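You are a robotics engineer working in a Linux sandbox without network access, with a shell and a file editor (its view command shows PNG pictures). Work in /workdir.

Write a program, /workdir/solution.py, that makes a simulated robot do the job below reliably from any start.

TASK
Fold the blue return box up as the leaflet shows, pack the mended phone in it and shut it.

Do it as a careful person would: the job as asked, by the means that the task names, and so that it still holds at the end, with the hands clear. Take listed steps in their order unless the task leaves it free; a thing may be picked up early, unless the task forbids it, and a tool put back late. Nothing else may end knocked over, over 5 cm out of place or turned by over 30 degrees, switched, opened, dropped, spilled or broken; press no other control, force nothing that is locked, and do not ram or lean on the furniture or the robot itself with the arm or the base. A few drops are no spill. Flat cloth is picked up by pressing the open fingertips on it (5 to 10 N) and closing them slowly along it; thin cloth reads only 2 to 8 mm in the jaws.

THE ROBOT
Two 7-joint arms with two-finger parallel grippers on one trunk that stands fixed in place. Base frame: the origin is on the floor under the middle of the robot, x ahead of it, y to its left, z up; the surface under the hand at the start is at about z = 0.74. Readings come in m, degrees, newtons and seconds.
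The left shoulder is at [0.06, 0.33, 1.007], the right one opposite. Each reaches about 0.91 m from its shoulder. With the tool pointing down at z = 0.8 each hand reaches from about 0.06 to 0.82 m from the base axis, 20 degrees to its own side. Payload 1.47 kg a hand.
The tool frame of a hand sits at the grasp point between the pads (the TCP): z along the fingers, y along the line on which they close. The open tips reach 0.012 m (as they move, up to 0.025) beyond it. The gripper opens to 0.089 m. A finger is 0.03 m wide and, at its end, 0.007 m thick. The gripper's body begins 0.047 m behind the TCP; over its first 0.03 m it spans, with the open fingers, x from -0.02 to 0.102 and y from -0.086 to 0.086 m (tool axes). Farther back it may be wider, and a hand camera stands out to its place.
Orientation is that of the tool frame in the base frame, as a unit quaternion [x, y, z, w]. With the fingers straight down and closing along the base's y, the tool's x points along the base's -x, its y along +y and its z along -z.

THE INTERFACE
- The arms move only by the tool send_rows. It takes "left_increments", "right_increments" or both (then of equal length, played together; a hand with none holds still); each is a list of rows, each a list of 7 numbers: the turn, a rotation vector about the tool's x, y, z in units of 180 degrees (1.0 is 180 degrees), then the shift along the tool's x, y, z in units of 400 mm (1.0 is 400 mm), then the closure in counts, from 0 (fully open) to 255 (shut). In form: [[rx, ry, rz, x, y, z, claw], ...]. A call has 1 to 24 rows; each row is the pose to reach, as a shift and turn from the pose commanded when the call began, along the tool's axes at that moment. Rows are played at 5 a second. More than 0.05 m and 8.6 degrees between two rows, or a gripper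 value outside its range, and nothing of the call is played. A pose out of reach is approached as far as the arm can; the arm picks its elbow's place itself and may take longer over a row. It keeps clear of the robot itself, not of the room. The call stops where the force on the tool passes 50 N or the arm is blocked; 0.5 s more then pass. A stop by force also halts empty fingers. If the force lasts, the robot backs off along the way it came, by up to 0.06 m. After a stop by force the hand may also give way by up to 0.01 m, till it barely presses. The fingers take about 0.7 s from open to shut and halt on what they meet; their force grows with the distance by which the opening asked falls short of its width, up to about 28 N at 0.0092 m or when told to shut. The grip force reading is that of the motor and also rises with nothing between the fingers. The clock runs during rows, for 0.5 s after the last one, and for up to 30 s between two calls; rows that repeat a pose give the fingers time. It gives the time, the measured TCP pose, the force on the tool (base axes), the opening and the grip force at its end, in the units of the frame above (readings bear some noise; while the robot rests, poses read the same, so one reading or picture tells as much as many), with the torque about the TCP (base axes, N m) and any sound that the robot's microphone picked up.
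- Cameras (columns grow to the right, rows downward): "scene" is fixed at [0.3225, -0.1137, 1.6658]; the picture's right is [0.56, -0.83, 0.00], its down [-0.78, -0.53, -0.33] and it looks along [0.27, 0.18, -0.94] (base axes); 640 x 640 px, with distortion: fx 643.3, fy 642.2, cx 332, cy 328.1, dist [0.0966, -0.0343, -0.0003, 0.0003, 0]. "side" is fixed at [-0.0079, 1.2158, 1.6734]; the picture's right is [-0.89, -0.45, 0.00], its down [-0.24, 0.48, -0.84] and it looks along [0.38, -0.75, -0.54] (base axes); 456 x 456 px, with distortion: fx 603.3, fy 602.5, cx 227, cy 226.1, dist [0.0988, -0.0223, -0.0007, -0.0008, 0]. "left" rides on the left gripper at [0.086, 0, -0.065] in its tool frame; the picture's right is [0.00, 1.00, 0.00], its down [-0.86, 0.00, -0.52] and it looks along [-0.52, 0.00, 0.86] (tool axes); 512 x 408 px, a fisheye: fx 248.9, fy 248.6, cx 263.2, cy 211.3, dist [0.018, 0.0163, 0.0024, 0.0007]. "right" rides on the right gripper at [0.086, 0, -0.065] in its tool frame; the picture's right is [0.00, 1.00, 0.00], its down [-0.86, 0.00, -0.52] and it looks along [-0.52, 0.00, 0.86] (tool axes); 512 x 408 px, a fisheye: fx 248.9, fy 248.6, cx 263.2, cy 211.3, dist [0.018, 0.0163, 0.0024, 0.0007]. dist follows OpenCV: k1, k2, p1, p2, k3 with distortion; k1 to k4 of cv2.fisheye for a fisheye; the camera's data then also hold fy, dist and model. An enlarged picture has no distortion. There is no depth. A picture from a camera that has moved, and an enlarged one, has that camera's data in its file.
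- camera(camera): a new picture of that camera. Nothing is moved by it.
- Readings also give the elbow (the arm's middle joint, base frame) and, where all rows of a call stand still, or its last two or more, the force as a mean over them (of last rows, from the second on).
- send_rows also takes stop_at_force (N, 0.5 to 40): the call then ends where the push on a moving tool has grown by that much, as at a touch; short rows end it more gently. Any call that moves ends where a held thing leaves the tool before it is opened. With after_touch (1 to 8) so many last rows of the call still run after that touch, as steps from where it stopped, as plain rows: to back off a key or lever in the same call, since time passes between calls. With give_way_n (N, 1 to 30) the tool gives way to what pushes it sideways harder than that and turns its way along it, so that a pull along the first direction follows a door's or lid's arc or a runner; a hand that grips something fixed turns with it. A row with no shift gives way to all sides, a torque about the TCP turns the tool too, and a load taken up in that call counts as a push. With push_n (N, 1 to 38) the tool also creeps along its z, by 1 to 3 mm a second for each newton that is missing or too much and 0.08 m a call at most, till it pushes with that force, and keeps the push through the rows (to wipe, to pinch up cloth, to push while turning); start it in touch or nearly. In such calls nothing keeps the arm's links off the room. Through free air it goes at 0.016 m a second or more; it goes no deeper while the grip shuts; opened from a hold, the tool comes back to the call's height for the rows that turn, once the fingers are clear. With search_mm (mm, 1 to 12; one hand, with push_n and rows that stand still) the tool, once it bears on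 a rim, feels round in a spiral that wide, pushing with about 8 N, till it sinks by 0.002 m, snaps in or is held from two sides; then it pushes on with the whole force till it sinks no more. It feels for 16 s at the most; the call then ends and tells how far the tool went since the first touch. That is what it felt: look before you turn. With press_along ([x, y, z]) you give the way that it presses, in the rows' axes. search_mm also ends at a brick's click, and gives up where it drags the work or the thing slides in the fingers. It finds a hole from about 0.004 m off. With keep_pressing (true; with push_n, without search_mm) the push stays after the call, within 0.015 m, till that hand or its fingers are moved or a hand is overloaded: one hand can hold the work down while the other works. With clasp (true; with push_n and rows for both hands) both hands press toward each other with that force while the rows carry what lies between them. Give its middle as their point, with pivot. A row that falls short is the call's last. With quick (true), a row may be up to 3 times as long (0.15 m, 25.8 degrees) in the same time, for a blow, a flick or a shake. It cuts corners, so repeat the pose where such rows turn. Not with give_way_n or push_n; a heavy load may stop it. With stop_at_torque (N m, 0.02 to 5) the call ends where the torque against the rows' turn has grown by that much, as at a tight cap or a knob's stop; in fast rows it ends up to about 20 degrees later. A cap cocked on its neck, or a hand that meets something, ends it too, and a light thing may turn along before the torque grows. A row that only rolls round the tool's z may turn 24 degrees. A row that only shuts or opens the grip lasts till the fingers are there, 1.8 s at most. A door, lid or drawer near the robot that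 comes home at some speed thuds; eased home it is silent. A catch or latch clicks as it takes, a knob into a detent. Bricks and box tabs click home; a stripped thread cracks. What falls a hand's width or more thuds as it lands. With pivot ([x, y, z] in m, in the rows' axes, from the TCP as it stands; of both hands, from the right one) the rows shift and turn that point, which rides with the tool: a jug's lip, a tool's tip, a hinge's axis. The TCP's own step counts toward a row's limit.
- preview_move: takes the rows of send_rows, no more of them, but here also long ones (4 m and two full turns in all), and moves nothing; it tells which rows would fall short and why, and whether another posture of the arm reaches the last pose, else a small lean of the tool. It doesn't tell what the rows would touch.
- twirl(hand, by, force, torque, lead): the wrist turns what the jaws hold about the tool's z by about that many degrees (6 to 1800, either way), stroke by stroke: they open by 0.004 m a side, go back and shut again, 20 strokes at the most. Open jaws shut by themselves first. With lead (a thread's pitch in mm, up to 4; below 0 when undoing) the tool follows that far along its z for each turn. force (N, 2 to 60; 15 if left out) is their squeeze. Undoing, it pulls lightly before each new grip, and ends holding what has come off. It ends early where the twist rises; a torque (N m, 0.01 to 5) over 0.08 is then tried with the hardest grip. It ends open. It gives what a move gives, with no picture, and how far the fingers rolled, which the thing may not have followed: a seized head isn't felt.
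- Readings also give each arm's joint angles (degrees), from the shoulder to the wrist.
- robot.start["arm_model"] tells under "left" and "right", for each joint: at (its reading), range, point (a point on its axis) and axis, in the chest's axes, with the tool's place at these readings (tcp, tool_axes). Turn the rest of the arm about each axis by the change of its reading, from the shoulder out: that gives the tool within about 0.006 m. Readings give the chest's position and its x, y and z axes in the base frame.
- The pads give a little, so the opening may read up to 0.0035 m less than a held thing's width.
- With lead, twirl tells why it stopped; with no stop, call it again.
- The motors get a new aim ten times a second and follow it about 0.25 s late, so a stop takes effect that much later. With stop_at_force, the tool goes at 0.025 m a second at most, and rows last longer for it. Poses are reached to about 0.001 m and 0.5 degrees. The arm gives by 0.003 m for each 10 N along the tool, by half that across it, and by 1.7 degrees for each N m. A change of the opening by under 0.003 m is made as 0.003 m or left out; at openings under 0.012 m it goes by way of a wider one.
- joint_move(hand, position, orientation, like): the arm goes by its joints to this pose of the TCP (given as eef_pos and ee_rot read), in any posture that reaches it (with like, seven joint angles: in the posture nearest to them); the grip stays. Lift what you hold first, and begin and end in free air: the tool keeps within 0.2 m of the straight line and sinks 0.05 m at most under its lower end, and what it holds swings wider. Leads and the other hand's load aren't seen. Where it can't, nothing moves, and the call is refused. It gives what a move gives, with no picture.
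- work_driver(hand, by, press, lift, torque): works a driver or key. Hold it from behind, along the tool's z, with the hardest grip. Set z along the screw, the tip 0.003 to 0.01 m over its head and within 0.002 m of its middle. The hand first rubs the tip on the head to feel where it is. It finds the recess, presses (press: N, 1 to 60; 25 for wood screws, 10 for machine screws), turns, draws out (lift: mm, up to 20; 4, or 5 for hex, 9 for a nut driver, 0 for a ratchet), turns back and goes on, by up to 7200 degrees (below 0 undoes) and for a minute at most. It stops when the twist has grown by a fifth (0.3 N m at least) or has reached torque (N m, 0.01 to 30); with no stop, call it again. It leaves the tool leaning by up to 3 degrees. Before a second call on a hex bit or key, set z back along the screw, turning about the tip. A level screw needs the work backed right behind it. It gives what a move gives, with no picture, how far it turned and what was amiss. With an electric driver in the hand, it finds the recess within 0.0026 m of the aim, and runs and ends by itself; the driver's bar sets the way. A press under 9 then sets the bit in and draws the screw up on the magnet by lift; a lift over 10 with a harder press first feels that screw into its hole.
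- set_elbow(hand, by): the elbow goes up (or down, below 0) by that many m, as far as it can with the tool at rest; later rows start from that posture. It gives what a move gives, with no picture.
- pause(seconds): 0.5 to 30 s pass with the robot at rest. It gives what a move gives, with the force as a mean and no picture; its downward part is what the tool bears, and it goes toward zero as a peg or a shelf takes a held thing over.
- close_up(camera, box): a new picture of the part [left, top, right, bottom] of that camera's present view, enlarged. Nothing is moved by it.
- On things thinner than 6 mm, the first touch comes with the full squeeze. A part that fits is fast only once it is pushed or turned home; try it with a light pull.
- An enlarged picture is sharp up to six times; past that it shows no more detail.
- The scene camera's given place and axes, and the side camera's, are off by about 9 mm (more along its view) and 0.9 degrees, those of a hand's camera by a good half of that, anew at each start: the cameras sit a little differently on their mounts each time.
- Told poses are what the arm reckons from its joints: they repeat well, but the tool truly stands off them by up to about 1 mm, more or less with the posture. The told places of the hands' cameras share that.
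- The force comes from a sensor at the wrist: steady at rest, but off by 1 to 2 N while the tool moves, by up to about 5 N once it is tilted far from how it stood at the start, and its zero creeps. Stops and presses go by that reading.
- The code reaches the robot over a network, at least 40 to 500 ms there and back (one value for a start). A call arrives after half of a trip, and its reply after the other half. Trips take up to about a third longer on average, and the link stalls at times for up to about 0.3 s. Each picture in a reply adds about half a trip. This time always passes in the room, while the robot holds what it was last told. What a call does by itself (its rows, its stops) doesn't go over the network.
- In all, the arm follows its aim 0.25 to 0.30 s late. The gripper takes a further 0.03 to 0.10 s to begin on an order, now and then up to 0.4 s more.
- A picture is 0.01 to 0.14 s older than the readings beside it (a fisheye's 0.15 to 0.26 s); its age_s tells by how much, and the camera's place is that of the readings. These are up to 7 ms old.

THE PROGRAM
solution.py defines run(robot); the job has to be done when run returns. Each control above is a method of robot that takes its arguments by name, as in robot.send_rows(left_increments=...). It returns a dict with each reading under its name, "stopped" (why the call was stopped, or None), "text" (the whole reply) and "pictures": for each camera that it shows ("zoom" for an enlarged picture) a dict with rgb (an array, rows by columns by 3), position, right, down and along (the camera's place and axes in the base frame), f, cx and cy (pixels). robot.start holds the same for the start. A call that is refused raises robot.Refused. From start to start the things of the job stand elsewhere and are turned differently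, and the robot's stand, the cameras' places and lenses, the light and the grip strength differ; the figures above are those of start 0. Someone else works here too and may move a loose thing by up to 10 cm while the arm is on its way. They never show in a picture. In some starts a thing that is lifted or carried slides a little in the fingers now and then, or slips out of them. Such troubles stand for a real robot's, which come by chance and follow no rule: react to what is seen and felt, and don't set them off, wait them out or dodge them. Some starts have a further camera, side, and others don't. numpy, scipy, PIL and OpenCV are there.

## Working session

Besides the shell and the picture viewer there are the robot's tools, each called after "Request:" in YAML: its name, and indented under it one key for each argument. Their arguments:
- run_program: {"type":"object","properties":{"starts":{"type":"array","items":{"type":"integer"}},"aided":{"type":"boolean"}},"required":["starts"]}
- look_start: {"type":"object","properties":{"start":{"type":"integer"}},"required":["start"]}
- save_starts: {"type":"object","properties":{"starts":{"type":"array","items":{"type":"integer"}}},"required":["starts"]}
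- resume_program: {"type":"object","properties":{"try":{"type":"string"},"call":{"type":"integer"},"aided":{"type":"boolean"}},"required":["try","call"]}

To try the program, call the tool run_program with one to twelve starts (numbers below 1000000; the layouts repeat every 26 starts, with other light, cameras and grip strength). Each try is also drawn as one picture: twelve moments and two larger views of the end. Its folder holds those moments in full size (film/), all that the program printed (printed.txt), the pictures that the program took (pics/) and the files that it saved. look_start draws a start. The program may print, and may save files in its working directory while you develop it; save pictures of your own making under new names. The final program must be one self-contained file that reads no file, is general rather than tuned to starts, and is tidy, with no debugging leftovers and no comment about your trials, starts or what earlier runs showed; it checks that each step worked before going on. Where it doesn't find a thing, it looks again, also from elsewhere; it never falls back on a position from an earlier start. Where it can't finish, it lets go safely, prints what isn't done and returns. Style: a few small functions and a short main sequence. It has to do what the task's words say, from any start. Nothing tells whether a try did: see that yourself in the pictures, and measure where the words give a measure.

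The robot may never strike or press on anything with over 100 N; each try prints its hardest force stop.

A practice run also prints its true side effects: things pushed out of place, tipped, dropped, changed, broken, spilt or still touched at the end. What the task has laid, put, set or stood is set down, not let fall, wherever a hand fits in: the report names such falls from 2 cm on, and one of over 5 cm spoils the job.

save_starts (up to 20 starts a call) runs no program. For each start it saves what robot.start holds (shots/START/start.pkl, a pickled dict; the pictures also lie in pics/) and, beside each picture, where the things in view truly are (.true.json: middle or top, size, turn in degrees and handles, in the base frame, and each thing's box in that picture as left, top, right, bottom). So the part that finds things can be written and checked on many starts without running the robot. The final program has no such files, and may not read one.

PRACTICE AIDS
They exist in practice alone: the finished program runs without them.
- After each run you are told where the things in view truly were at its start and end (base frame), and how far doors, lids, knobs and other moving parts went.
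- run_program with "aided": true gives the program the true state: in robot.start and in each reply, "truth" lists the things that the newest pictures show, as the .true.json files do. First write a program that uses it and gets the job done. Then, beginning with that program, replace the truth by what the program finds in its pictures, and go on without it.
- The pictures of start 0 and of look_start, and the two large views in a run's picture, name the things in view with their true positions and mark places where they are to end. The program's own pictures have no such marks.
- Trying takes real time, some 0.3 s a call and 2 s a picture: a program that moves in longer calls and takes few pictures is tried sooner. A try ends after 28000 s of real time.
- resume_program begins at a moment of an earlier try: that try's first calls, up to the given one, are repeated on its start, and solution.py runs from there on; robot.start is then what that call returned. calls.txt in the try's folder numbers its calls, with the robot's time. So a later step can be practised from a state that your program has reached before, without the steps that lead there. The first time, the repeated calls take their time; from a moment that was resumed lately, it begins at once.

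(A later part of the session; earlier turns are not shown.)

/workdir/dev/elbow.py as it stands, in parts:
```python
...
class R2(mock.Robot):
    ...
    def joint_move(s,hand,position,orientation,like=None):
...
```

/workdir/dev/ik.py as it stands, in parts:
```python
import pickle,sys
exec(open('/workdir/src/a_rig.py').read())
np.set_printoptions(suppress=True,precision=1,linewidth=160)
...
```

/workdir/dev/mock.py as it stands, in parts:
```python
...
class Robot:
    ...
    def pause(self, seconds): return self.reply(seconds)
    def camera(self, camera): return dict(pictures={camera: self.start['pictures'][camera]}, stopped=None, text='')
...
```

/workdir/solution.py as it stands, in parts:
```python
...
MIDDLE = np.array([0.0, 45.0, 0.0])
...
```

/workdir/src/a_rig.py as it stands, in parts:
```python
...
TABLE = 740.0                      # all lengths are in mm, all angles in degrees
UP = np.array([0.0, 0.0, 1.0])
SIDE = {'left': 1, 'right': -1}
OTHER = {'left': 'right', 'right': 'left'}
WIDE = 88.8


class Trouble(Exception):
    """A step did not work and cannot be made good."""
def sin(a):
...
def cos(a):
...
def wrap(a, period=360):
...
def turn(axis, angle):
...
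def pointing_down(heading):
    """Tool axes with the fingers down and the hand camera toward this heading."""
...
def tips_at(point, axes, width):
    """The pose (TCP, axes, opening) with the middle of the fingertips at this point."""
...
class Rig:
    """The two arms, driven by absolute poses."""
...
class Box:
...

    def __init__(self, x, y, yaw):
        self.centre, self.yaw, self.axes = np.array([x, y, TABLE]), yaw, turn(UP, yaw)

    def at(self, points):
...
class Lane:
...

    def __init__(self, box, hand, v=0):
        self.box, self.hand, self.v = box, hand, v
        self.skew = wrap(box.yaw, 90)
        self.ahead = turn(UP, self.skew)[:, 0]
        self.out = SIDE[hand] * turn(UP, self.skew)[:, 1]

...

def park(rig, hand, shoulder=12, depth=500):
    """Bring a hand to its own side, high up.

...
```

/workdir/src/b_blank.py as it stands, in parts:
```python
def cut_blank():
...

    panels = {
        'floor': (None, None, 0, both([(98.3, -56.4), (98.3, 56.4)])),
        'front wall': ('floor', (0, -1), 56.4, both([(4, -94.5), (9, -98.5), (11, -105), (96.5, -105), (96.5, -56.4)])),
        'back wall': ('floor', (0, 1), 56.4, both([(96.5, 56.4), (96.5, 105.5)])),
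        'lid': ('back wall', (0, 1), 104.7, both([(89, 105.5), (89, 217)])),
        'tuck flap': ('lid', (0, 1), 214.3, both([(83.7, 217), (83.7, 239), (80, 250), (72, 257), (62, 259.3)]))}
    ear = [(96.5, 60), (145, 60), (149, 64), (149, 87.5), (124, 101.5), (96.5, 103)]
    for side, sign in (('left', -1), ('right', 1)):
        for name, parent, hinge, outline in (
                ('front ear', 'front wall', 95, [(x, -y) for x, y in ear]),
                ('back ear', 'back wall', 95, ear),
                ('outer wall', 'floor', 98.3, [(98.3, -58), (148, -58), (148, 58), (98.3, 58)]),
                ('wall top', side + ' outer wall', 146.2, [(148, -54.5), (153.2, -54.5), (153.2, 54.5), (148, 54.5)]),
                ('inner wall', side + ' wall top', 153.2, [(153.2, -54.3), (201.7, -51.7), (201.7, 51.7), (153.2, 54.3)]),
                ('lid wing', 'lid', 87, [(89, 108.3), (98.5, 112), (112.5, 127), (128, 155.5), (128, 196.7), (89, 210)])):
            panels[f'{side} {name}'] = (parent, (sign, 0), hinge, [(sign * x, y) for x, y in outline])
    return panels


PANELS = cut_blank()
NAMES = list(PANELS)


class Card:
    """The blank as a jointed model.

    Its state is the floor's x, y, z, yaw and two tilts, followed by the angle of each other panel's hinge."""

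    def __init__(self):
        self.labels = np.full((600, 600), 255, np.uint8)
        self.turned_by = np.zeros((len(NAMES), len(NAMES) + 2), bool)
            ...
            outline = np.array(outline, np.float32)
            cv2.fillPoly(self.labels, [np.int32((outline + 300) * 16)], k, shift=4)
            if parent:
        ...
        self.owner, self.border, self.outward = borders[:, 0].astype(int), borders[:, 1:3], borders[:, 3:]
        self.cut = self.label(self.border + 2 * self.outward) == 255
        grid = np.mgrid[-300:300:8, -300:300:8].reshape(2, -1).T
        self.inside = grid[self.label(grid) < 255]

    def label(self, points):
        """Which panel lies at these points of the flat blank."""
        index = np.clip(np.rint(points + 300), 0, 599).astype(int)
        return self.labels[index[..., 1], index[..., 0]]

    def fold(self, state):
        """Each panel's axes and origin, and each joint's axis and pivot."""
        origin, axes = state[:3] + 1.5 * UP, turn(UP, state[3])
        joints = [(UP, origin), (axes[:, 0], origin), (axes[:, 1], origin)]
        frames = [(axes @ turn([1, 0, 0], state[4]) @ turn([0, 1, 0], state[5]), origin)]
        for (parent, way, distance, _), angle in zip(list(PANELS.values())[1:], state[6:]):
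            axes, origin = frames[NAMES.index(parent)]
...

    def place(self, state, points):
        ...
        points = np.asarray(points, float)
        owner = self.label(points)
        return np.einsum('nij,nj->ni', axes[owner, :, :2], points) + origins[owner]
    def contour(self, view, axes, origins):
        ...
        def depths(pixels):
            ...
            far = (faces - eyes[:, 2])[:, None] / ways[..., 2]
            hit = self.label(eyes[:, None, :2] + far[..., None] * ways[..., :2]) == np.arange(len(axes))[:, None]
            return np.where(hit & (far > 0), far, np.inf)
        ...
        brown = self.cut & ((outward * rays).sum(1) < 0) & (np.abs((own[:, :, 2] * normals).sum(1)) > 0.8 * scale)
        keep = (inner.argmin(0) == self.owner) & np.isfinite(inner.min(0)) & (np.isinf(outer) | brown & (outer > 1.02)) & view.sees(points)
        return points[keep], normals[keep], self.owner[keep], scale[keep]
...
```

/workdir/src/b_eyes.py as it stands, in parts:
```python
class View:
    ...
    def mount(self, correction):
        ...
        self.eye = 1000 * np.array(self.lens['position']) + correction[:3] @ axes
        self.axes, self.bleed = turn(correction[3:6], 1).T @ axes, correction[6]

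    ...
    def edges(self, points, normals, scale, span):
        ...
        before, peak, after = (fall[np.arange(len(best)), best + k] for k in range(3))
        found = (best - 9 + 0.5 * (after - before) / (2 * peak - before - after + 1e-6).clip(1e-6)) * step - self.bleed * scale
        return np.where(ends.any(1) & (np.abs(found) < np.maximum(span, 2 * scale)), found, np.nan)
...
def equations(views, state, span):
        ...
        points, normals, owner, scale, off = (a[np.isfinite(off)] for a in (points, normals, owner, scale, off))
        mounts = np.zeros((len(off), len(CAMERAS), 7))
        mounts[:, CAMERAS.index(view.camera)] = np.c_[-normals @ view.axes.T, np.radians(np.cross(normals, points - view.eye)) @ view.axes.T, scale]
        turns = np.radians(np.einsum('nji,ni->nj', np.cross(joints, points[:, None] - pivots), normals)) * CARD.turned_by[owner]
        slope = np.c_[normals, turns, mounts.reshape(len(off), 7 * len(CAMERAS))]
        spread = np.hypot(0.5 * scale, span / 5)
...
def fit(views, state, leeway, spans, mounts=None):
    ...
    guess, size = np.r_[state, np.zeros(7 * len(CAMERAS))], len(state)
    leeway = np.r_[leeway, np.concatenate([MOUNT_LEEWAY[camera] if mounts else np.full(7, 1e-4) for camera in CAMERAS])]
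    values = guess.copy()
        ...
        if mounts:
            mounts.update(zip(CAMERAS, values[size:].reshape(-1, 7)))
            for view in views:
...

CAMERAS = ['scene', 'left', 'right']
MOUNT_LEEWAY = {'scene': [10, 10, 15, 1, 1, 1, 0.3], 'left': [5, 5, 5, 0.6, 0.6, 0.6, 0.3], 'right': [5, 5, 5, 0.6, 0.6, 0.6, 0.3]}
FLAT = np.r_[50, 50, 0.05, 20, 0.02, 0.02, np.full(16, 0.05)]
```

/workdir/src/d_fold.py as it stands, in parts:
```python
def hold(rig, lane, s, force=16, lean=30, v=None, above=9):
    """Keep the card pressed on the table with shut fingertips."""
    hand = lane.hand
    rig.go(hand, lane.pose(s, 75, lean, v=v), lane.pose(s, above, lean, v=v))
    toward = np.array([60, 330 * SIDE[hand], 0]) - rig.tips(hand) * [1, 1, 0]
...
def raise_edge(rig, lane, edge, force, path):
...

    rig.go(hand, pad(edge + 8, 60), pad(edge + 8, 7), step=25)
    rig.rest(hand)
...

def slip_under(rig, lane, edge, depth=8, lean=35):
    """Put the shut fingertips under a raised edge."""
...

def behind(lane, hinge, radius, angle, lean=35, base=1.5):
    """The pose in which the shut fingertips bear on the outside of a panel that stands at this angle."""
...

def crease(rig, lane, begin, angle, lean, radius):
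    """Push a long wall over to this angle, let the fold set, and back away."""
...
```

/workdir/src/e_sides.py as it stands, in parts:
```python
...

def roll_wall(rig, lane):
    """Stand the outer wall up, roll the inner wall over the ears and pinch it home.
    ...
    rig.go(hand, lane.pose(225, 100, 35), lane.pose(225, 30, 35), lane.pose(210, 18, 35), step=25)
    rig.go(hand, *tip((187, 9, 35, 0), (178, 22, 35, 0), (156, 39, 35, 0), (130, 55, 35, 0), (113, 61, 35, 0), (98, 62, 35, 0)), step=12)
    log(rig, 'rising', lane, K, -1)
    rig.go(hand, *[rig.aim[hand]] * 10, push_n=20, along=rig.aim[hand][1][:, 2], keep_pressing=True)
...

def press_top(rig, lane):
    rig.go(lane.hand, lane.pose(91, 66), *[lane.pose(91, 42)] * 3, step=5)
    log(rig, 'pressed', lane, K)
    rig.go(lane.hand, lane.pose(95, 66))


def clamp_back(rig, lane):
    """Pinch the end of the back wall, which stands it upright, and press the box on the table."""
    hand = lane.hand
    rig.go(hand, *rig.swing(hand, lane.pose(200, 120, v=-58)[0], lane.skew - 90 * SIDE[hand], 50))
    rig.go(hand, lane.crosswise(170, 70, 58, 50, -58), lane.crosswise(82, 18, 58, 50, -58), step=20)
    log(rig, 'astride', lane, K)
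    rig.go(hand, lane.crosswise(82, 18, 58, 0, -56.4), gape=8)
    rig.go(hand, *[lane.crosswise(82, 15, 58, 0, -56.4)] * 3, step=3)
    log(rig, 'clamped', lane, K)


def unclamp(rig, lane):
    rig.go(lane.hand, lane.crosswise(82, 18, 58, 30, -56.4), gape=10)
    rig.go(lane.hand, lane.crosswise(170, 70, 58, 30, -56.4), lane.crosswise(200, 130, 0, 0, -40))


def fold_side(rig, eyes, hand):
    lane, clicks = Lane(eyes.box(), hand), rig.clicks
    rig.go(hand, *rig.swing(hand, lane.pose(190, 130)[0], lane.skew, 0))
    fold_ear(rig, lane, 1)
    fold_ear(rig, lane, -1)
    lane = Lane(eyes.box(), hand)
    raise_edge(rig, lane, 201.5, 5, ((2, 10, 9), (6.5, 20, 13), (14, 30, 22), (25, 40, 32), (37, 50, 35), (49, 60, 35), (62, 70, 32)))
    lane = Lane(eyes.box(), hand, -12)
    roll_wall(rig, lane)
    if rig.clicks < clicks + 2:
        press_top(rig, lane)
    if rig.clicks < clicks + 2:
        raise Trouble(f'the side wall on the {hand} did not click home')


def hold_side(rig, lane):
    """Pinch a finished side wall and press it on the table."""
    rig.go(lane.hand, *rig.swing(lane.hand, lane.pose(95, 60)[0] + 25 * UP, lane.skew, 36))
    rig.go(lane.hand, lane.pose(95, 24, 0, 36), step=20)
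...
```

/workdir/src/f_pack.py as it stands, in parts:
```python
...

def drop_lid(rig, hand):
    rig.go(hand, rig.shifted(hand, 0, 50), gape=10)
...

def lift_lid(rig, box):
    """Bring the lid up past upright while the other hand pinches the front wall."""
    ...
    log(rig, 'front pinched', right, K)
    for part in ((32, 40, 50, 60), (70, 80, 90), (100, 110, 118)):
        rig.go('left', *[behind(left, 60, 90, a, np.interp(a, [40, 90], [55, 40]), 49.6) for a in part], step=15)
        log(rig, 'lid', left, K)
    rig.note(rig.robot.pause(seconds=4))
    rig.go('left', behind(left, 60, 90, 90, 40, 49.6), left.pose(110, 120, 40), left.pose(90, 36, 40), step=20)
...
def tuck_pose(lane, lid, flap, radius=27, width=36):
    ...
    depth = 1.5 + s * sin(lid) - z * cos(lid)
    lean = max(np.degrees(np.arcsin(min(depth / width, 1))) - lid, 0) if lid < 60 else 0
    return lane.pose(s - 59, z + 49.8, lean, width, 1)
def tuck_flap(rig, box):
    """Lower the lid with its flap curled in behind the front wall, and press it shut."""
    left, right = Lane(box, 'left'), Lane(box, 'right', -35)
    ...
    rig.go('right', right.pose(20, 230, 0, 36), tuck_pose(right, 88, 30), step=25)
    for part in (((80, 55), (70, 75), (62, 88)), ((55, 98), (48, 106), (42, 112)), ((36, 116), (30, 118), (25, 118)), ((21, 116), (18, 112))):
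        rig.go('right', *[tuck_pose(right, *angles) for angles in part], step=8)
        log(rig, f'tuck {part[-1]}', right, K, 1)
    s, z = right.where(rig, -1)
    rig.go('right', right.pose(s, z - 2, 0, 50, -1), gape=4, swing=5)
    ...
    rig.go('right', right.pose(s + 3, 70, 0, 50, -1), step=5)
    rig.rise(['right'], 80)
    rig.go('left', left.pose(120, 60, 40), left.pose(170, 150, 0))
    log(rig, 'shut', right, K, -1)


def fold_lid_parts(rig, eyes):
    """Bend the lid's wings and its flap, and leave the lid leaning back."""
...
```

```bash
cd /workdir; rm -rf src_v2; cp -r src src_v2; python3 - <<'E'
def sub(p,a,b):
    s=open(p).read(); assert a in s,(p,a); open(p,'w').write(s.replace(a,b))
p='src/b_blank.py'
s=open(p).read()
a=s.index("    panels = {"); b=s.index("            panels[f'")
s=s[:a]+'''    panels = {
        'floor': (None, None, 0, both([(99.8, -57.9), (99.8, 57.9)])),
        'front wall': ('floor', (0, -1), 56.4, both([(4, -94.5), (9, -98.5), (11, -105), (96.5, -105), (96.5, -55)])),
        'back wall': ('floor', (0, 1), 56.4, both([(96.5, 55), (96.5, 106.2)])),
        'lid': ('back wall', (0, 1), 104.7, both([(89, 103.5), (89, 217)])),
        'tuck flap': ('lid', (0, 1), 214.3, both([(83.7, 213), (83.7, 239), (79.5, 249.5), (71.5, 256.5), (62, 259.3)]))}
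    ear = [(95, 60), (145, 60), (149, 64), (149, 87.5), (124, 101.7), (95, 103.3)]
    for side, sign in (('left', -1), ('right', 1)):
        for name, parent, hinge, outline in (
                ('front ear', 'front wall', 95, [(x, -y) for x, y in ear]),
                ('back ear', 'back wall', 95, ear),
                ('outer wall', 'floor', 98.3, [(97, -58.4), (148.2, -58.4), (148.2, 58.4), (97, 58.4)]),
                ('wall top', side + ' outer wall', 146.2, [(144.9, -54.5), (154.7, -54.5), (154.7, 54.5), (144.9, 54.5)]),
                ('inner wall', side + ' wall top', 153.2, [(152, -54.4), (201.7, -51.7), (201.7, 51.7), (152, 54.4)]),
                ('lid wing', 'lid', 87, [(86, 107.2), (99, 111.7), (113, 126.6), (127.6, 155.5), (127.6, 196.4), (86, 210.6)])):
'''+s[b:]
open(p,'w').write(s)
sub(p,"NAMES = list(PANELS)\n","NAMES = list(PANELS)\nSTATE = ['x', 'y', 'z', 'yaw', 'tilt', 'roll'] + NAMES[1:]\n")
sub(p,'''    """The blank as a jointed model.

    Its state is the floor's x, y, z, yaw and two tilts, followed by the angle of each other panel's hinge."""
''','''    """The blank as a jointed model; its state gives the floor's place and the angle of each other panel's hinge."""
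''')
sub(p,"self.labels = np.full((600, 600), 255, np.uint8)","self.masks = np.zeros((len(NAMES), 600, 600), np.uint8)")
sub(p,"cv2.fillPoly(self.labels, [np.int32((outline + 300) * 16)], k, shift=4)","cv2.fillPoly(self.masks[k], [np.int32((outline + 300) * 16)], 1, shift=4)")
sub(p,"self.cut = self.label(self.border + 2 * self.outward) == 255","self.cut = ~self.covers((self.border + 1.5 * self.outward)[None]).any(0)")
sub(p,"grid[self.label(grid) < 255]","grid[self.covers(grid[None]).any(0)]")
sub(p,'''    def label(self, points):
        """Which panel lies at these points of the flat blank."""
        index = np.clip(np.rint(points + 300), 0, 599).astype(int)
        return self.labels[index[..., 1], index[..., 0]]
''','''    def covers(self, points):
        """For each panel, whether it covers these points of the flat blank."""
        index = np.clip(np.rint(points + 300), 0, 599).astype(int)
        return self.masks[np.arange(len(NAMES))[:, None], index[..., 1], index[..., 0]] > 0
''')
sub(p,'''        origin, axes = state[:3] + 1.5 * UP, turn(UP, state[3])
        joints = [(UP, origin), (axes[:, 0], origin), (axes[:, 1], origin)]
        frames = [(axes @ turn([1, 0, 0], state[4]) @ turn([0, 1, 0], state[5]), origin)]
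''','''        origin, level = state[:3] + 1.5 * UP, turn(UP, state[3])
        back, axes = origin + 56.4 * level[:, 1], level @ turn([-1, 0, 0], state[4]) @ turn([0, 1, 0], state[5])
        frames, joints = [(axes, back - 56.4 * axes[:, 1])], [(UP, origin), (-level[:, 0], back), (axes[:, 1], back)]
''')
sub(p,"owner = self.label(points)","owner = self.covers(points[None]).argmax(0)")
sub(p,"hit = self.label(eyes[:, None, :2] + far[..., None] * ways[..., :2]) == np.arange(len(axes))[:, None]","hit = self.covers(eyes[:, None, :2] + far[..., None] * ways[..., :2])")
sub(p,"keep = (inner.argmin(0) == self.owner) & np.isfinite(inner.min(0)) & (np.isinf(outer) | brown & (outer > 1.02)) & view.sees(points)",
      "bare = inner[self.owner, np.arange(len(points))] < inner.min(0) + 0.002\n        keep = bare & (np.isinf(outer) | brown & (outer > 1.02)) & view.sees(points)")
p='src/b_eyes.py'
sub(p,"self.axes, self.bleed = turn(correction[3:6], 1).T @ axes, correction[6]","self.axes = turn(correction[3:], 1).T @ axes")
sub(p," - self.bleed * scale"," + BLEED[self.camera] * scale")
sub(p,"len(CAMERAS), 7))","len(CAMERAS), 6))"); sub(p,"@ view.axes.T, scale]","@ view.axes.T]"); sub(p,"7 * len(CAMERAS)","6 * len(CAMERAS)"); sub(p,"np.full(7,","np.full(6,"); sub(p,"reshape(-1, 7)","reshape(-1, 6)")
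s=open(p).read(); a=s.index("CAMERAS = [")
s='''

CAMERAS = ['scene', 'left', 'right']
BLEED = {'scene': 0.12, 'left': 0.45, 'right': 0.45}      # pixels by which the bright table eats into the dark card
MOUNT_LEEWAY = {'scene': [10, 10, 15, 1, 1, 1], 'left': [5, 5, 5, 0.6, 0.6, 0.6], 'right': [5, 5, 5, 0.6, 0.6, 0.6]}
FLAT_LEEWAY = np.r_[50, 50, 0.05, 20, 0.02, 0.02, np.full(len(NAMES) - 1, 0.05)]
LEEWAY = np.r_[20, 20, 0.3, 10, 0.5, 0.3, np.full(len(NAMES) - 1, 2.5)]
SPANS = (16, 11, 7, 4, 3, 2)
'''+s[:a]+'''def merit(views, state):
    hits, count = agreement(views, state, 1.5)
    return hits - 0.3 * count


def share(views, state, span=1.5):
    hits, count = agreement(views, state, span)
    return hits / (count + 20)


def follow(views, state, changes):
    """The model fitted to the views, with each expected change tried as done, part done and not done."""
    goal, leeway = state.copy(), LEEWAY.copy()
    groups = [[STATE.index(name) for name in change] for change in changes]
    for group, change in zip(groups, changes):
        goal[group], leeway[group] = list(change.values()), 12
    best = fit(views, goal, leeway, SPANS)
    for group in groups:
        trials = [(merit(views, best) + 5, best)]
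        for k in (0, 0.35, 0.7, 1.2):
            start = np.r_[best[:4], np.where(leeway > 10, best, goal)[4:]]
            start[group] = (state + k * (goal - state))[group]
            trial = fit(views, start, leeway, SPANS)
            trials.append((merit(views, trial), trial))
        best = max(trials, key=lambda trial: trial[0])[1]
    return best


def red_slabs(view):
    """The red patches on the table in this view: how far each is from the phone's size, its middle and its heading."""
    cell, corner = 1.5, np.array([100, -520, TABLE + 10])
    grid = np.stack([*np.mgrid[:560, :620] * cell, np.zeros((560, 620))], -1) + corner
    red = ((view.sample(view.red, view.project(grid)) > 0.14) & view.sees(grid)).astype(np.uint8)
    for outline in cv2.findContours(cv2.morphologyEx(red, cv2.MORPH_CLOSE, np.ones((7, 7))), cv2.RETR_EXTERNAL, cv2.CHAIN_APPROX_SIMPLE)[0]:
        corners = cv2.boxPoints(cv2.minAreaRect(outline))[:, ::-1] * cell + corner[:2]
        short, long = sorted((corners[1] - corners[0], corners[2] - corners[1]), key=np.linalg.norm)
        misfit = abs(np.linalg.norm(long) - 119) + 2 * abs(np.linalg.norm(short) - 51)
        yield misfit, np.r_[corners.mean(0), TABLE], np.degrees(np.arctan2(long[1], long[0]))


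class Eyes:
    """Keeps track of the box and the phone with the scene camera and the two hand cameras."""

    def __init__(self, rig):
        self.rig, self.state, self.changes = rig, np.zeros(len(STATE)), []
        self.mounts = {camera: np.zeros(6) for camera in CAMERAS}
        self.lay = self.seen = None

    def look(self, cameras=CAMERAS):
        self.rig.note(self.rig.robot.pause(seconds=0.5))
        return [View(camera, self.rig.robot.camera(camera=camera)['pictures'][camera], self.mounts[camera]) for camera in cameras]

    def look_from(self, hand, point, heading):
        self.rig.go(hand, *self.rig.swing(hand, point, heading, 0))
        return self.look([hand])

    def find_blank(self, views):
        return max((fit(views, place, FLAT_LEEWAY, SPANS) for place in search(views, self.state)), key=lambda state: merit(views, state))

    def calibrate(self):
        """Find the flat blank, and from several views of it how the cameras really sit."""
        first = self.look(['scene'])
        for _ in range(3):
            self.mounts = {camera: np.zeros(6) for camera in CAMERAS}
            views = self.look(['scene'])
            x, y, _ = CARD.place(self.find_blank(views), [MIDDLE[:2]])[0]
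            for hand, side in SIDE.items():
                for ahead, out, height, heading in ((-130, 130, 170, 90), (25, 150, 110, 45), (15, 0, 200, 0), (-110, -10, 130, -80)):
                    views += self.look_from(hand, [np.clip(x, 400, 700) + ahead, y / 3 + out * side, TABLE + height], heading * side)
                withdraw(self.rig)
            views += self.look(['scene'])
            self.state = fit(views, self.find_blank(views[-1:]), FLAT_LEEWAY, (40, 40, 30, 22, *SPANS, 2), self.mounts)
            if min(share([view], self.state) for view in views) > 0.45:
                first[0].mount(self.mounts['scene'])
                self.lay = CARD.place(self.find_blank(first), [MIDDLE[:2]])[0]
                return
        raise Trouble('the blank was not found')

    def expect(self, *changes):
        """Note what the last moves should have done to the box, for the next look to test."""
        self.changes += changes

    def box(self):
        if self.seen and self.seen[0] is self.rig.read:
            return self.seen[1]
        views = self.look()
        state = follow(views, self.state, self.changes)
        if share(views, state) < 0.55:
            folded = np.array([{name: angle for change in self.changes for name, angle in change.items()}.get(*item) for item in zip(STATE, self.state)])
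            place = max([fit(views, place, LEEWAY, SPANS) for place in search(views, folded)] + [state], key=lambda state: merit(views, state))
            hinges = [change for change in self.changes if 'x' not in change]
            state = max(state, follow(views, np.r_[place[:4], self.state[4:]], hinges), key=lambda state: merit(views, state))
        if share(views, state) < 0.3:
            raise Trouble('the box was lost from sight')
        for name in ['x', 'y', 'yaw', *(name for change in self.changes for name in change)]:
            self.state[STATE.index(name)] = state[STATE.index(name)]
        self.changes, self.seen = [], (self.rig.read, Box(state[0], state[1], wrap(state[3]), state))
        return self.seen[1]

    def phone(self):
        """The phone's middle on the table and the heading of its long side."""
        views = self.look()
        for lookout in (np.r_[self.state[:2], TABLE] + [20, -40, 240], [400, -250, TABLE + 240], [620, -200, TABLE + 240], None):
            misfit, *found = min((slab for view in views for slab in red_slabs(view)), key=lambda slab: slab[0], default=[99])
            if misfit < 40:
                return found
            if lookout is not None:
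                withdraw(self.rig)
                views = self.look_from('right', lookout, 0)
        raise Trouble('the phone was not found')
'''
open(p,'w').write(s)
p='src/a_rig.py'
sub(p,'''    def __init__(self, x, y, yaw):
        self.centre, self.yaw, self.axes = np.array([x, y, TABLE]), yaw, turn(UP, yaw)
''','''    def __init__(self, x, y, yaw, state=()):
        self.centre, self.yaw, self.axes = np.array([x, y, TABLE]), yaw, turn(UP, yaw)
        self.state, self.angles = state, dict(zip(STATE, state))

    def height(self, point):
        """How far this point of the flat blank is off the table."""
        return CARD.place(self.state, [point])[0, 2] - TABLE
''')
sub(p,"WIDE = 88.8\n","WIDE = 88.8\nMIDDLE = np.array([0.0, 45.0, 0.0])      # of the flat blank, in the box's frame\n")
s=open(p).read(); a=s.index('def park(')
s=s[:a]+'''def resting_place(hand):
    return np.array([450, 230 * SIDE[hand], TABLE + 230])


def park(rig, hand, shoulder=12, depth=500):
    """Set a free hand's posture at its resting place.

    The right shoulder is turned so that the elbow keeps off the room's wall in the work to come at this depth."""
    point, axes, _ = tips_at(resting_place(hand), pointing_down(0), 0)
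    shoulder += 0.13 * (depth - 500)
    like = [-30, -14, 14, 127, 4, 67, -18] if hand == 'left' else [shoulder, -14, 13.5 - 0.9 * shoulder, 127, 2, 67, 14]
    rig.note(rig.robot.joint_move(hand=hand, position=(point / 1000).tolist(), like=[float(angle) for angle in like],
                                  orientation=Rotation.from_matrix(axes).as_quat().tolist()))
    rig.settle(hand)


def withdraw(rig):
    """Let go, back off and bring both hands to their resting places."""
    hands = [hand for hand in SIDE if np.linalg.norm(rig.tips(hand) - resting_place(hand)) > 20]
    for hand in hands:
        gripping = rig.width(hand) > rig.aim[hand][2] + 1.5
        if gripping:
            rig.go(hand, rig.shifted(hand, 0, min(rig.width(hand) + 28, 62)), gape=10)
        if rig.tips(hand)[2] < TABLE + 200:
            rig.go(hand, rig.shifted(hand, -(100 if gripping else 50) * rig.aim[hand][1][:, 2]), step=25)
            rig.settle(hand)
    if hands:
        rig.move({hand: rig.swing(hand, [*rig.tips(hand)[:2], TABLE + 230], rig.heading(hand), rig.aim[hand][2]) for hand in hands})
        rig.move({hand: rig.swing(hand, resting_place(hand), 0, 0) for hand in hands})
        for hand in hands:
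            rig.settle(hand)
'''
open(p,'w').write(s)
E
cat > src/c_place.py <<'E'


def stroke(rig, eyes, box, by, shift):
    """Press two fingertips on the flat blank and turn and slide it about its middle."""
    middle, arms = box.at(MIDDLE), {}
    ring = 24 * np.array([[cos(a), sin(a)] for a in range(0, 360, 45)])
    for hand in SIDE:
        outward = SIDE[hand] * turn(UP, -by / 2)[:, 1]
        arms[hand] = next(r * outward for r in range(125, 0, -5)
                          if CARD.covers((box.local(middle + r * outward)[:2] + ring)[None]).any(0).sum() == len(ring) or r <= 80)

    def pose(hand, angle, slide, z=4):
        return tips_at(middle + slide + turn(UP, angle) @ arms[hand] + UP * z, pointing_down(angle - by / 2), 0)

    rig.move({hand: [pose(hand, 0, 0, 45)] for hand in SIDE})
    if np.linalg.norm(eyes.box().at(MIDDLE) - middle) > 8:
        return
    rig.move({hand: [pose(hand, 0, 0, 12), pose(hand, 0, 0)] for hand in SIDE})
    rig.move({hand: [pose(hand, 0, 0)] * 4 + [pose(hand, a, 0) for a in np.linspace(0, by, 7)[1:]] + [pose(hand, by, shift)] * 2
              for hand in SIDE}, step=12, push_n=7)
    log(rig, f'stroke {by:.0f} {shift} F={rig.force("left")[2]:.1f} {rig.force("right")[2]:.1f}', None, 'x')
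    rig.rise(SIDE, 45)


def is_square(box, depth):
    return abs(box.yaw) < 5 and np.linalg.norm(box.at(MIDDLE) - [depth, 50, TABLE]) < 18


def square_up(rig, eyes, depth):
    """Bring the flat blank in front of the robot with its lid to the left."""
    for _ in range(10):
        box = eyes.box()
        if is_square(box, depth):
            return
        shift = np.array([depth, 50, TABLE]) - box.at(MIDDLE)
        stroke(rig, eyes, box, np.clip(-1.6 * box.yaw, -60, 60) * (np.linalg.norm(shift) < 45), 1.2 * shift)


def phone_pose(point, heading, z, width):
    """Fingertips at this height across the phone; far out the tool leans so that the arm reaches."""
    away = (point - [60, -330, 0]) * [1, 1, 0]
    distance = np.linalg.norm(away)
    axes = turn(np.cross(away / distance, UP), np.clip((distance - 700) / 6, 0, 15)) @ pointing_down(heading)
    span = max(width, 50)
    return tips_at([point[0], point[1], TABLE + z + abs(axes[2, 1]) * span / 2], axes, span)[:2] + (width,)


def take_phone(rig, eyes):
    """Grip the phone across its middle and lift it just off the table."""
    seen = eyes.phone()
    for _ in range(4):
        point, heading = seen[0], 10 + wrap(seen[1] - 10, 180)
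        rig.go('right', rig.shifted('right', UP * max(TABLE + 110 - rig.tips('right')[2], 0)),
               phone_pose(point, heading, 110, 84), phone_pose(point, heading, 60, 84))
        seen = eyes.phone()
        if np.linalg.norm(seen[0] - point) < 10 and abs(wrap(seen[1] - heading, 180)) < 10:
            break
    else:
        raise Trouble('the phone does not lie still')
    point, heading = seen[0], heading + wrap(seen[1] - heading, 180)
    rig.go('right', phone_pose(point, heading, 26, 84))
    if rig.go('right', phone_pose(point, heading, 5, 84), stop_at_force=5) and rig.tips('right')[2] > TABLE + 13:
        raise Trouble('the fingers do not get down beside the phone')
    rig.go('right', phone_pose(point, heading, 5, 56), *[phone_pose(point, heading, 5, 30)] * 2, gape=10)
    rig.go('right', phone_pose(point, heading, 17, 30), step=8, laden=True)
    log(rig, f'phone {rig.width("right"):.1f}', Lane(Box(*point[:2], 0), 'right'), 'x')
    if not 44 < rig.width('right') < 54:
        raise Trouble('the phone is not in the fingers')


def set_phone(rig, way, floor):
    """Carry the phone through these (point, heading, height) and set it down on a floor of this height."""
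    point, heading, _ = way[-1]
    lost = rig.go('right', *[phone_pose(*stop, 30) for stop in way], phone_pose(point, heading, floor + 17, 30), step=25, laden=True)
    if lost or rig.width('right') < 44:
        raise Trouble('the phone slipped out of the fingers')
    rig.go('right', phone_pose(point, heading, floor + 2, 30), stop_at_force=2.5)
    log(rig, 'set down', Lane(Box(*point[:2], 0), 'right'), 'x')


def is_clear(phone):
    point, heading = phone
    return point[1] + 59 * abs(sin(heading)) + 25 * abs(cos(heading)) < -240


def clear_phone(rig, eyes, depth):
    """Lay the phone to the right of the room that the blank needs."""
    take_phone(rig, eyes)
    set_phone(rig, [(np.array([depth + 20, -295, TABLE]), 0, 17)], 0)
E
python3 - <<'E'
s=open('/workdir/src/d_fold.py').read()
s='\n\n'+s[:s.index('def crease(')]+'''def crease(rig, lane, angle, lean, radius):
    """Push an upright long wall over to this angle, let the fold set, and back away."""
    hand, goal = lane.hand, behind(lane, 56.4, radius, angle, lean)
    rig.go(hand, behind(lane, 56.4, radius, 85, lean), step=12)
    stop = rig.go(hand, *[behind(lane, 56.4, radius, a, lean) for a in np.linspace(85, angle, 20)], goal, step=10)
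    for _ in range(4):
        log(rig, 'over', lane, K)
        lag = goal[0] - rig.pose(hand)[0]
        if stop or np.linalg.norm(lag) < 1.2:
            break
        stop = rig.go(hand, *[rig.shifted(hand, lag)] * 2, step=4)
    if not stop:
        rig.note(rig.robot.pause(seconds=12))
    log(rig, 'held', lane, K)
    rig.go(hand, *[behind(lane, 56.4, radius, a, lean) for a in (125, 105, 90)], lane.pose(112, 35, lean), step=12)


def raise_front(rig, eyes):
    """Prise the front edge off the table, then overbend the front wall so that it stands by itself."""
    box = eyes.box()
    left, right = Lane(box, 'left', -32), Lane(box, 'right', -32)
    park(rig, 'right', 10, box.centre[0])
    if box.angles['front wall'] < 35:
        hold(rig, left, 82, 18, 15, 9)
        raise_edge(rig, right, 104.5, 6, ((3, 28, 10), (10.5, 55, 15), (23, 80, 19), (35, 96, 23), (48, 110, 26)))
        eyes.expect({'tilt': 11, 'back wall': 11})
        box = eyes.box()
        left, right = Lane(box, 'left', -32), Lane(box, 'right', -32)
        if box.height((40, -104)) < 15:
            raise Trouble('the front edge slipped off the finger')
        slip_under(rig, right, 104.5, 10, 35)
        rig.rise(['left'], 45)
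        hold(rig, left, -8, 15, 35, 25)
    else:
        hold(rig, left, -8, 15, 35, 25)
        slip_under(rig, right, 104.5, 0, 35)
    rig.go('right', *[behind(right, 56.4, 36, a, 35) for a in (35, 50, 65, 80)], step=10)
    eyes.expect({'front wall': 70}, {'tilt': 4})
    crease(rig, Lane(eyes.box(), 'right', -32), 150, 35, 36)
    eyes.expect({'front wall': 88, 'left front ear': -18, 'right front ear': -18}, {'tilt': 13})


def raise_back(rig, eyes):
    """Swing the lid up and overbend the back wall so that it stands by itself."""
    box = eyes.box()
    left, right = Lane(box, 'left', -15), Lane(box, 'right', -15)
    park(rig, 'right', 10, box.centre[0])
    rig.move({'left': [left.pose(290, 120, 35)], 'right': [right.pose(120, 100, 30), right.pose(15, 100, 15)]})
    hold(rig, right, 16, 13, 15, 25)
    eyes.expect({'tilt': 0})
    box = eyes.box()
    left = Lane(box, 'left', -15)
    if box.angles['back wall'] < 45:
        slip_under(rig, left, 260, 14, 45)
        rig.go('left', *[behind(left, 56.4, np.interp(a, [60, 88], [186, 165]), a, 50) for a in (8, 15, 22, 30, 40, 50, 60, 70, 80, 88)], step=25)
        log(rig, 'lid up', left, K)
        eyes.expect({'back wall': 80, 'lid': 9})
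        left = Lane(eyes.box(), 'left', -15)
    else:
        rig.go('left', left.pose(230, 45, 48), left.pose(112, 30, 48), behind(left, 56.4, 49, 55, 48), step=20)
    crease(rig, left, 138, 48, 49)
    rig.go('left', left.pose(230, 45, 48), step=25)
    eyes.expect({'back wall': 77}, {'lid': -21})


def swivel(rig, eyes, box, goal):
    """Slide and turn the box to the goal by the wall that the right hand holds."""
    by, (point, axes, _) = wrap(goal.yaw - box.yaw), rig.aim['right']
    rig.go('right', *[(box.centre + k * (goal.centre - box.centre) + turn(UP, k * by) @ (point - box.centre), turn(UP, k * by) @ axes, 0)
                      for k in np.linspace(0, 1, 13)[1:]], step=25)
    eyes.expect({'x': goal.centre[0], 'y': goal.centre[1], 'yaw': box.angles['yaw'] + by})


def is_at(box, goal):
    return abs(wrap(box.yaw - goal.yaw)) < 6 and np.linalg.norm(box.centre - goal.centre) < 22


def turn_by_front(rig, eyes, goal):
    """Take the upright front wall from above and turn the box by it."""
    box = eyes.box()
    grip, axes = box.at((-60, -58, 18)), pointing_down(box.yaw)
    park(rig, 'right', 10, box.centre[0])
    rig.go('right', *rig.swing('right', grip + 75 * UP, box.yaw, 45))
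    rig.go('right', tips_at(grip, axes, 45), step=20)
    rig.go('right', tips_at(grip, axes, 0), gape=12)
    log(rig, f'pinched {rig.width("right"):.1f}', None, K)
    swivel(rig, eyes, box, goal)
'''
s=s.replace("def hold(rig, lane, s, force=16, lean=30, v=None, above=9):","def hold(rig, lane, s, force, lean, above):").replace("lane.pose(s, 75, lean, v=v), lane.pose(s, above, lean, v=v)","lane.pose(s, 75, lean), lane.pose(s, above, lean)")
s=s.replace("def slip_under(rig, lane, edge, depth=8, lean=35):","def slip_under(rig, lane, edge, depth, lean):").replace("angle, lean=35, base=1.5)","angle, lean, base=1.5)")
s=s.replace("    rig.go(hand, pad(edge + 8, 60), pad(edge + 8, 7), step=25)","    rig.go(hand, pad(edge + 8, 80), pad(edge + 8, 7), step=25)")
open('/workdir/src/d_fold.py','w').write(s)

s=open('/workdir/src/e_sides.py').read()
s='\n\n'+s[:s.index('def press_top(')]+'''def press_top(rig, lane):
    rig.go(lane.hand, lane.pose(91, 66), *[lane.pose(91, 42)] * 3, step=5)
    log(rig, 'pressed', lane, K)
    rig.go(lane.hand, lane.pose(95, 66))


def clamp_back(rig, lane):
    """Pinch the end of the back wall, which stands it upright, and press the box on the table."""
    hand = lane.hand
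    rig.go(hand, *rig.swing(hand, lane.pose(200, 120, v=-58)[0], lane.skew - 90 * SIDE[hand], 50))
    rig.go(hand, lane.crosswise(170, 70, 58, 50, -58), lane.crosswise(82, 18, 58, 50, -58), step=20)
    log(rig, 'astride', lane, K)
    rig.go(hand, lane.crosswise(82, 18, 58, 0, -56.4), gape=8)
    rig.go(hand, *[lane.crosswise(82, 15, 58, 0, -56.4)] * 3, step=3)
    log(rig, 'clamped', lane, K)


def hold_side(rig, lane):
    """Pinch a finished side wall and press it on the table."""
    rig.go(lane.hand, *rig.swing(lane.hand, lane.pose(95, 85)[0], lane.skew, 36))
    rig.go(lane.hand, lane.pose(95, 24, 0, 36), step=20)
    rig.go(lane.hand, lane.pose(95, 24), *[lane.pose(95, 20)] * 3, gape=10)
    log(rig, 'holds', lane, K)


def part(hand, name):
    """The name of the panel that lies on this hand's side while the lid is toward the robot."""
    return f'{OTHER[hand]} {name}'


def fold_side(rig, eyes, hand):
    """Fold the two ears on this hand's side in and lock the side wall over them, while the other hand holds the box."""
    box, ears = eyes.box(), {1: part(hand, 'front ear'), -1: part(hand, 'back ear')}
    outer, top, inner = (part(hand, name) for name in ('outer wall', 'wall top', 'inner wall'))
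    park(rig, 'right', 22, box.centre[0])
    (clamp_back if hand == 'right' else hold_side)(rig, Lane(box, OTHER[hand]))
    eyes.expect({'back wall': 90})
    rig.go(hand, *rig.swing(hand, Lane(box, hand).pose(190, 130)[0], Lane(box, hand).skew, 0))
    box = eyes.box()
    if box.angles[outer] < 30:
        for end, ear in ears.items():
            if box.angles[ear] < 65:
                fold_ear(rig, Lane(box, hand), end)
                eyes.expect({ear: 83})
        box = eyes.box()
        if min(box.angles[ear] for ear in ears.values()) < 65:
            raise Trouble('an ear does not stay in')
        if box.height((200 * SIDE[hand], 0)) < 22:
            raise_edge(rig, Lane(box, hand), 201.5, 5, ((2, 10, 9), (6.5, 20, 13), (14, 30, 22), (25, 40, 32), (37, 50, 35), (49, 60, 35), (62, 70, 32)))
            eyes.expect({outer: 10, top: 9, inner: 20})
            box = eyes.box()
        if box.height((200 * SIDE[hand], 0)) < 22:
            raise Trouble('the side wall slipped off the finger')
    lane, clicks = Lane(box, hand, -12), rig.clicks
    eyes.expect({outer: 90, top: 90, inner: 90}, {ear: 90 for ear in ears.values()})
    if box.angles[outer] < 83:
        roll_wall(rig, lane, box.angles[outer] > 30)
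    if rig.clicks < clicks + 2:
        press_top(rig, lane)
'''
s=s.replace("def roll_wall(rig, lane):","def roll_wall(rig, lane, curled):")
s=s.replace('''    rig.go(hand, *tip((187, 9, 35, 0), (178, 22, 35, 0), (156, 39, 35, 0), (130, 55, 35, 0), (113, 61, 35, 0), (98, 62, 35, 0)), step=12)
''','''    way = ((135, 9), (124, 26), (108, 38), (103, 46), (98, 58)) if curled else ((187, 9), (178, 22), (156, 39), (130, 55), (113, 61), (98, 62))
    rig.go(hand, *[lane.pose(s, z, 35) for s, z in way], step=12)
''')
open('/workdir/src/e_sides.py','w').write(s)

s=open('/workdir/src/f_pack.py').read()
a=s.index('def drop_lid'); b=s.index('def lift_lid'); c=s.index('def fold_lid_parts')
s=s[:a]+'''def fold_wing(rig, eyes, hand):
    """Sweep the lid's wing on this hand's side in well past square, while the other hand holds the lid."""
    box = eyes.box()
    lane = Lane(box, hand)

    def pose(s, inward, d=64):
        return lane.pose(87 + s, 49.8 + d, 45, v=inward - 56.4)

    park(rig, 'right', -7, box.centre[0])
    take_lid(rig, Lane(box, OTHER[hand]), 100)
    rig.go(hand, *rig.swing(hand, lane.pose(200, 190, v=-80)[0], lane.skew, 0))
    rig.go(hand, pose(75, -35, 80), pose(26, -32), step=25)
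    path = ((26, -5), (24, 10), (17, 24), (6, 33), (-8, 35), (-18, 35), (-25, 34))
    rig.go(hand, *[pose(*p) for p in path], step=10)
    log(rig, 'wing', lane, K)
    rig.note(rig.robot.pause(seconds=10))
    rig.go(hand, *[pose(*p) for p in path[:2:-1]], pose(30, 33), pose(70, 33, 85), step=12)
    log(rig, 'off', lane, K)
    eyes.expect({part(hand, 'lid wing'): 86}, {'lid': -14})


def bend_flap(rig, eyes):
    """Lay the lid back by its flap, which bends the flap forward."""
    box = eyes.box()
    lane = Lane(box, 'left')
    park(rig, 'right', -7, box.centre[0])
    hold_side(rig, Lane(box, 'right', 25))
    take_lid(rig, lane, 122)
    held = rig.aim['left']

    def pose(lid, flap):
        return lane.tilted(lane.tilted(held, -flap, (-56.4, 159.4)), lid)

    rig.go('left', *[pose(68 * k, 105 * max(1.3 * k - 0.3, 0)) for k in np.linspace(0, 1, 16)[1:]], step=12)
    log(rig, 'flap', lane, K)
    rig.note(rig.robot.pause(seconds=6))
    rig.go('left', pose(60, 88), pose(52, 72), pose(43, 55), step=12)
    rig.go('left', rig.shifted('left', 0, 50), gape=10)
    rig.go('left', rig.shifted('left', -60 * rig.aim['left'][1][:, 2]), step=25)
    eyes.expect({'lid': -37, 'tuck flap': 53})


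def turn_by_side(rig, eyes, goal):
    box = eyes.box()
    park(rig, 'right', -7, box.centre[0])
    hold_side(rig, Lane(box, 'right', 25, box.yaw - 90))
    swivel(rig, eyes, box, goal)


def is_packed(phone, box):
    x, y, _ = box.local(phone[0])
    across = phone[1] - box.yaw
    return abs(x) + 59 * abs(cos(across)) + 25 * abs(sin(across)) < 87 and abs(y) + 59 * abs(sin(across)) + 25 * abs(cos(across)) < 50


def pack_phone(rig, eyes):
    park(rig, 'right', 5, eyes.box().centre[0])
    take_phone(rig, eyes)
    box = eyes.box()
    set_phone(rig, [(box.at((0, -150, 0)), box.yaw, 17), (box.at((0, -120, 0)), box.yaw, 70), (box.at((0, 2, 0)), box.yaw, 70)], 3)


'''+s[b:c]+'''def shut_box(rig, eyes):
    box = eyes.box()
    park(rig, 'right', 5, box.centre[0])
    lift_lid(rig, box)
    eyes.expect({'lid': 4}, {'tuck flap': 45})
    tuck_flap(rig, eyes.box())
    eyes.expect({'lid': 91, 'tuck flap': 88})
'''
s=s.replace("width, 1)\ndef tuck_flap","width, 1)\n\n\ndef tuck_flap")
s=s.replace("    rig.rise(['right'], 80)\n    rig.go('left', left.pose(120, 60, 40), left.pose(170, 150, 0))\n","")
s=s.replace('''    for part in ((32, 40, 50, 60), (70, 80, 90), (100, 110, 118)):
        rig.go('left', *[behind(left, 60, 90, a, np.interp(a, [40, 90], [55, 40]), 49.6) for a in part], step=15)
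        log(rig, 'lid', left, K)
''','''    rig.go('left', *[behind(left, 60, 90, a, np.interp(a, [40, 90], [55, 40]), 49.6) for a in np.linspace(32, 118, 10)], step=15)
    log(rig, 'lid', left, K)
''')
s=s.replace('''    for part in (((80, 55), (70, 75), (62, 88)), ((55, 98), (48, 106), (42, 112)), ((36, 116), (30, 118), (25, 118)), ((21, 116), (18, 112))):
        rig.go('right', *[tuck_pose(right, *angles) for angles in part], step=8)
        log(rig, f'tuck {part[-1]}', right, K, 1)
''','''    way = (80, 55), (70, 75), (62, 88), (55, 98), (48, 106), (42, 112), (36, 116), (30, 118), (25, 118), (21, 116), (18, 112)
    rig.go('right', *[tuck_pose(right, *angles) for angles in way], step=7)
    log(rig, 'tucked', right, K, 1)
''')
open('/workdir/src/f_pack.py','w').write(s)
s=open('/workdir/src/a_rig.py').read()
s=s.replace('''    def __init__(self, box, hand, v=0):
        self.box, self.hand, self.v = box, hand, v
        self.skew = wrap(box.yaw, 90)
''','''    def __init__(self, box, hand, v=0, skew=None):
        self.box, self.hand, self.v = box, hand, v
        self.skew = wrap(box.yaw, 90) if skew is None else skew
''')
open('/workdir/src/a_rig.py','w').write(s)
E
cat > src/y_main.py <<'E'


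def plan(rig, eyes):
    """The steps of the job in order: what each is for, how to tell that it is done, and how to do it."""
    lay = eyes.lay[0]
    near, far = np.clip(500, lay - 83, lay - 53), np.clip(500, lay - 83, lay + 10)
    endways, lengthways = Box(far, 65, 90), Box(far, 0, 0)

    def folded(name, angle):
        return lambda: eyes.box().angles[name] > angle

    def locked(hand, clicks):
        return lambda: eyes.box().angles[part(hand, 'outer wall')] > 80 and rig.clicks >= clicks

    return [('moving the phone out of the way', lambda: is_clear(eyes.phone()), clear_phone, near),
            ('sliding the blank into place', lambda: is_square(eyes.box(), near), square_up, near),
            ('raising the front wall', folded('front wall', 83), raise_front),
            ('raising the back wall', folded('back wall', 70), raise_back),
            ('turning the box', lambda: is_at(eyes.box(), endways), turn_by_front, endways),
            ('locking the first side wall', locked('right', 2), fold_side, 'right'),
            ('locking the second side wall', locked('left', 4), fold_side, 'left'),
            ('folding the first wing of the lid', folded(part('left', 'lid wing'), 75), fold_wing, 'left'),
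            ('folding the second wing of the lid', folded(part('right', 'lid wing'), 75), fold_wing, 'right'),
            ('bending the flap', folded('tuck flap', 35), bend_flap),
            ('turning the box back', lambda: is_at(eyes.box(), lengthways), turn_by_side, lengthways),
            ('packing the phone', lambda: is_packed(eyes.phone(), eyes.box()), pack_phone),
            ('shutting the box', folded('lid', 87), shut_box)]


def see_to(rig, eyes, what, done, act, *arguments):
    """Do a step till it is seen to be done, with the hands drawn back after each try."""
    reason = 'it did not hold'
    for tries in range(5):
        try:
            if done():
                log(rig, f'== {what} ({tries})', None, K)
                return
            if tries < 4:
                act(rig, eyes, *arguments)
        except (Trouble, rig.robot.Refused) as trouble:
            log(rig, f'TROUBLE {trouble}', None, K)
            reason = trouble
        withdraw(rig)
    raise Trouble(f'{what} ({reason}) and all that comes after it')


def run(robot):
    rig = Rig(robot)
    eyes = Eyes(rig)
    try:
        for hand in SIDE:
            park(rig, hand)
        eyes.calibrate()
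        for step in plan(rig, eyes):
            see_to(rig, eyes, *step)
        print('The box is folded and shut, with the phone in it.')
    except (Trouble, robot.Refused) as trouble:
        withdraw(rig)
        print('Not done:', trouble)
E
sed -n '/^def lift_lid/,/^def shut_box/p' src/f_pack.py | head -60
```

```text
def lift_lid(rig, box):
    """Bring the lid up past upright while the other hand pinches the front wall."""
    left, right = Lane(box, 'left'), Lane(box, 'right', -35)
    rig.move({'right': [right.pose(57, 100, 0, 40), right.pose(57, 20, 0, 40)],
              'left': [left.pose(220, 170, 45), left.pose(175, 95, 55)]}, step=25)
    rig.go('right', right.pose(56.4, 20, 0, 0), right.pose(56.4, 17, 0, 0), gape=10)
    log(rig, 'front pinched', right, K)
    rig.go('left', *[behind(left, 60, 90, a, np.interp(a, [40, 90], [55, 40]), 49.6) for a in np.linspace(32, 118, 10)], step=15)
    log(rig, 'lid', left, K)
    rig.note(rig.robot.pause(seconds=4))
    rig.go('left', behind(left, 60, 90, 90, 40, 49.6), left.pose(110, 120, 40), left.pose(90, 36, 40), step=20)
    rig.go('right', right.pose(56.4, 20, 0, 30))
    rig.go('right', right.pose(56.4, 75, 0, 30), right.pose(120, 200, 0, 50))
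    log(rig, 'lid up', left, K)


def tuck_pose(lane, lid, flap, radius=27, width=36):
    """The pose with the outer fingertip on the flap and the inner one on the lid, for these angles (the lid's over level)."""
    slope = lid - flap
    s = 109.6 * cos(lid) + radius * cos(slope) - 1.5 * sin(slope)
    z = 109.6 * sin(lid) + radius * sin(slope) + 1.5 * cos(slope)
    depth = 1.5 + s * sin(lid) - z * cos(lid)
    lean = max(np.degrees(np.arcsin(min(depth / width, 1))) - lid, 0) if lid < 60 else 0
    return lane.pose(s - 59, z + 49.8, lean, width, 1)


def tuck_flap(rig, box):
    """Lower the lid with its flap curled in behind the front wall, and press it shut."""
    left, right = Lane(box, 'left'), Lane(box, 'right', -35)
    rig.go('left', left.pose(63, 36, 40), step=10)
    rig.go('right', right.pose(20, 230, 0, 36), tuck_pose(right, 88, 30), step=25)
    way = (80, 55), (70, 75), (62, 88), (55, 98), (48, 106), (42, 112), (36, 116), (30, 118), (25, 118), (21, 116), (18, 112)
    rig.go('right', *[tuck_pose(right, *angles) for angles in way], step=7)
    log(rig, 'tucked', right, K, 1)
    s, z = right.where(rig, -1)
    rig.go('right', right.pose(s, z - 2, 0, 50, -1), gape=4, swing=5)
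    rig.go('right', right.pose(s + 3, 68, 0, 50, -1), *[right.pose(s + 3, 46, 0, 50, -1)] * 3, step=4)
    log(rig, 'press', right, K, -1)
    rig.note(rig.robot.pause(seconds=15))
    rig.go('right', right.pose(s + 3, 70, 0, 50, -1), step=5)
    log(rig, 'shut', right, K, -1)


def shut_box(rig, eyes):
```

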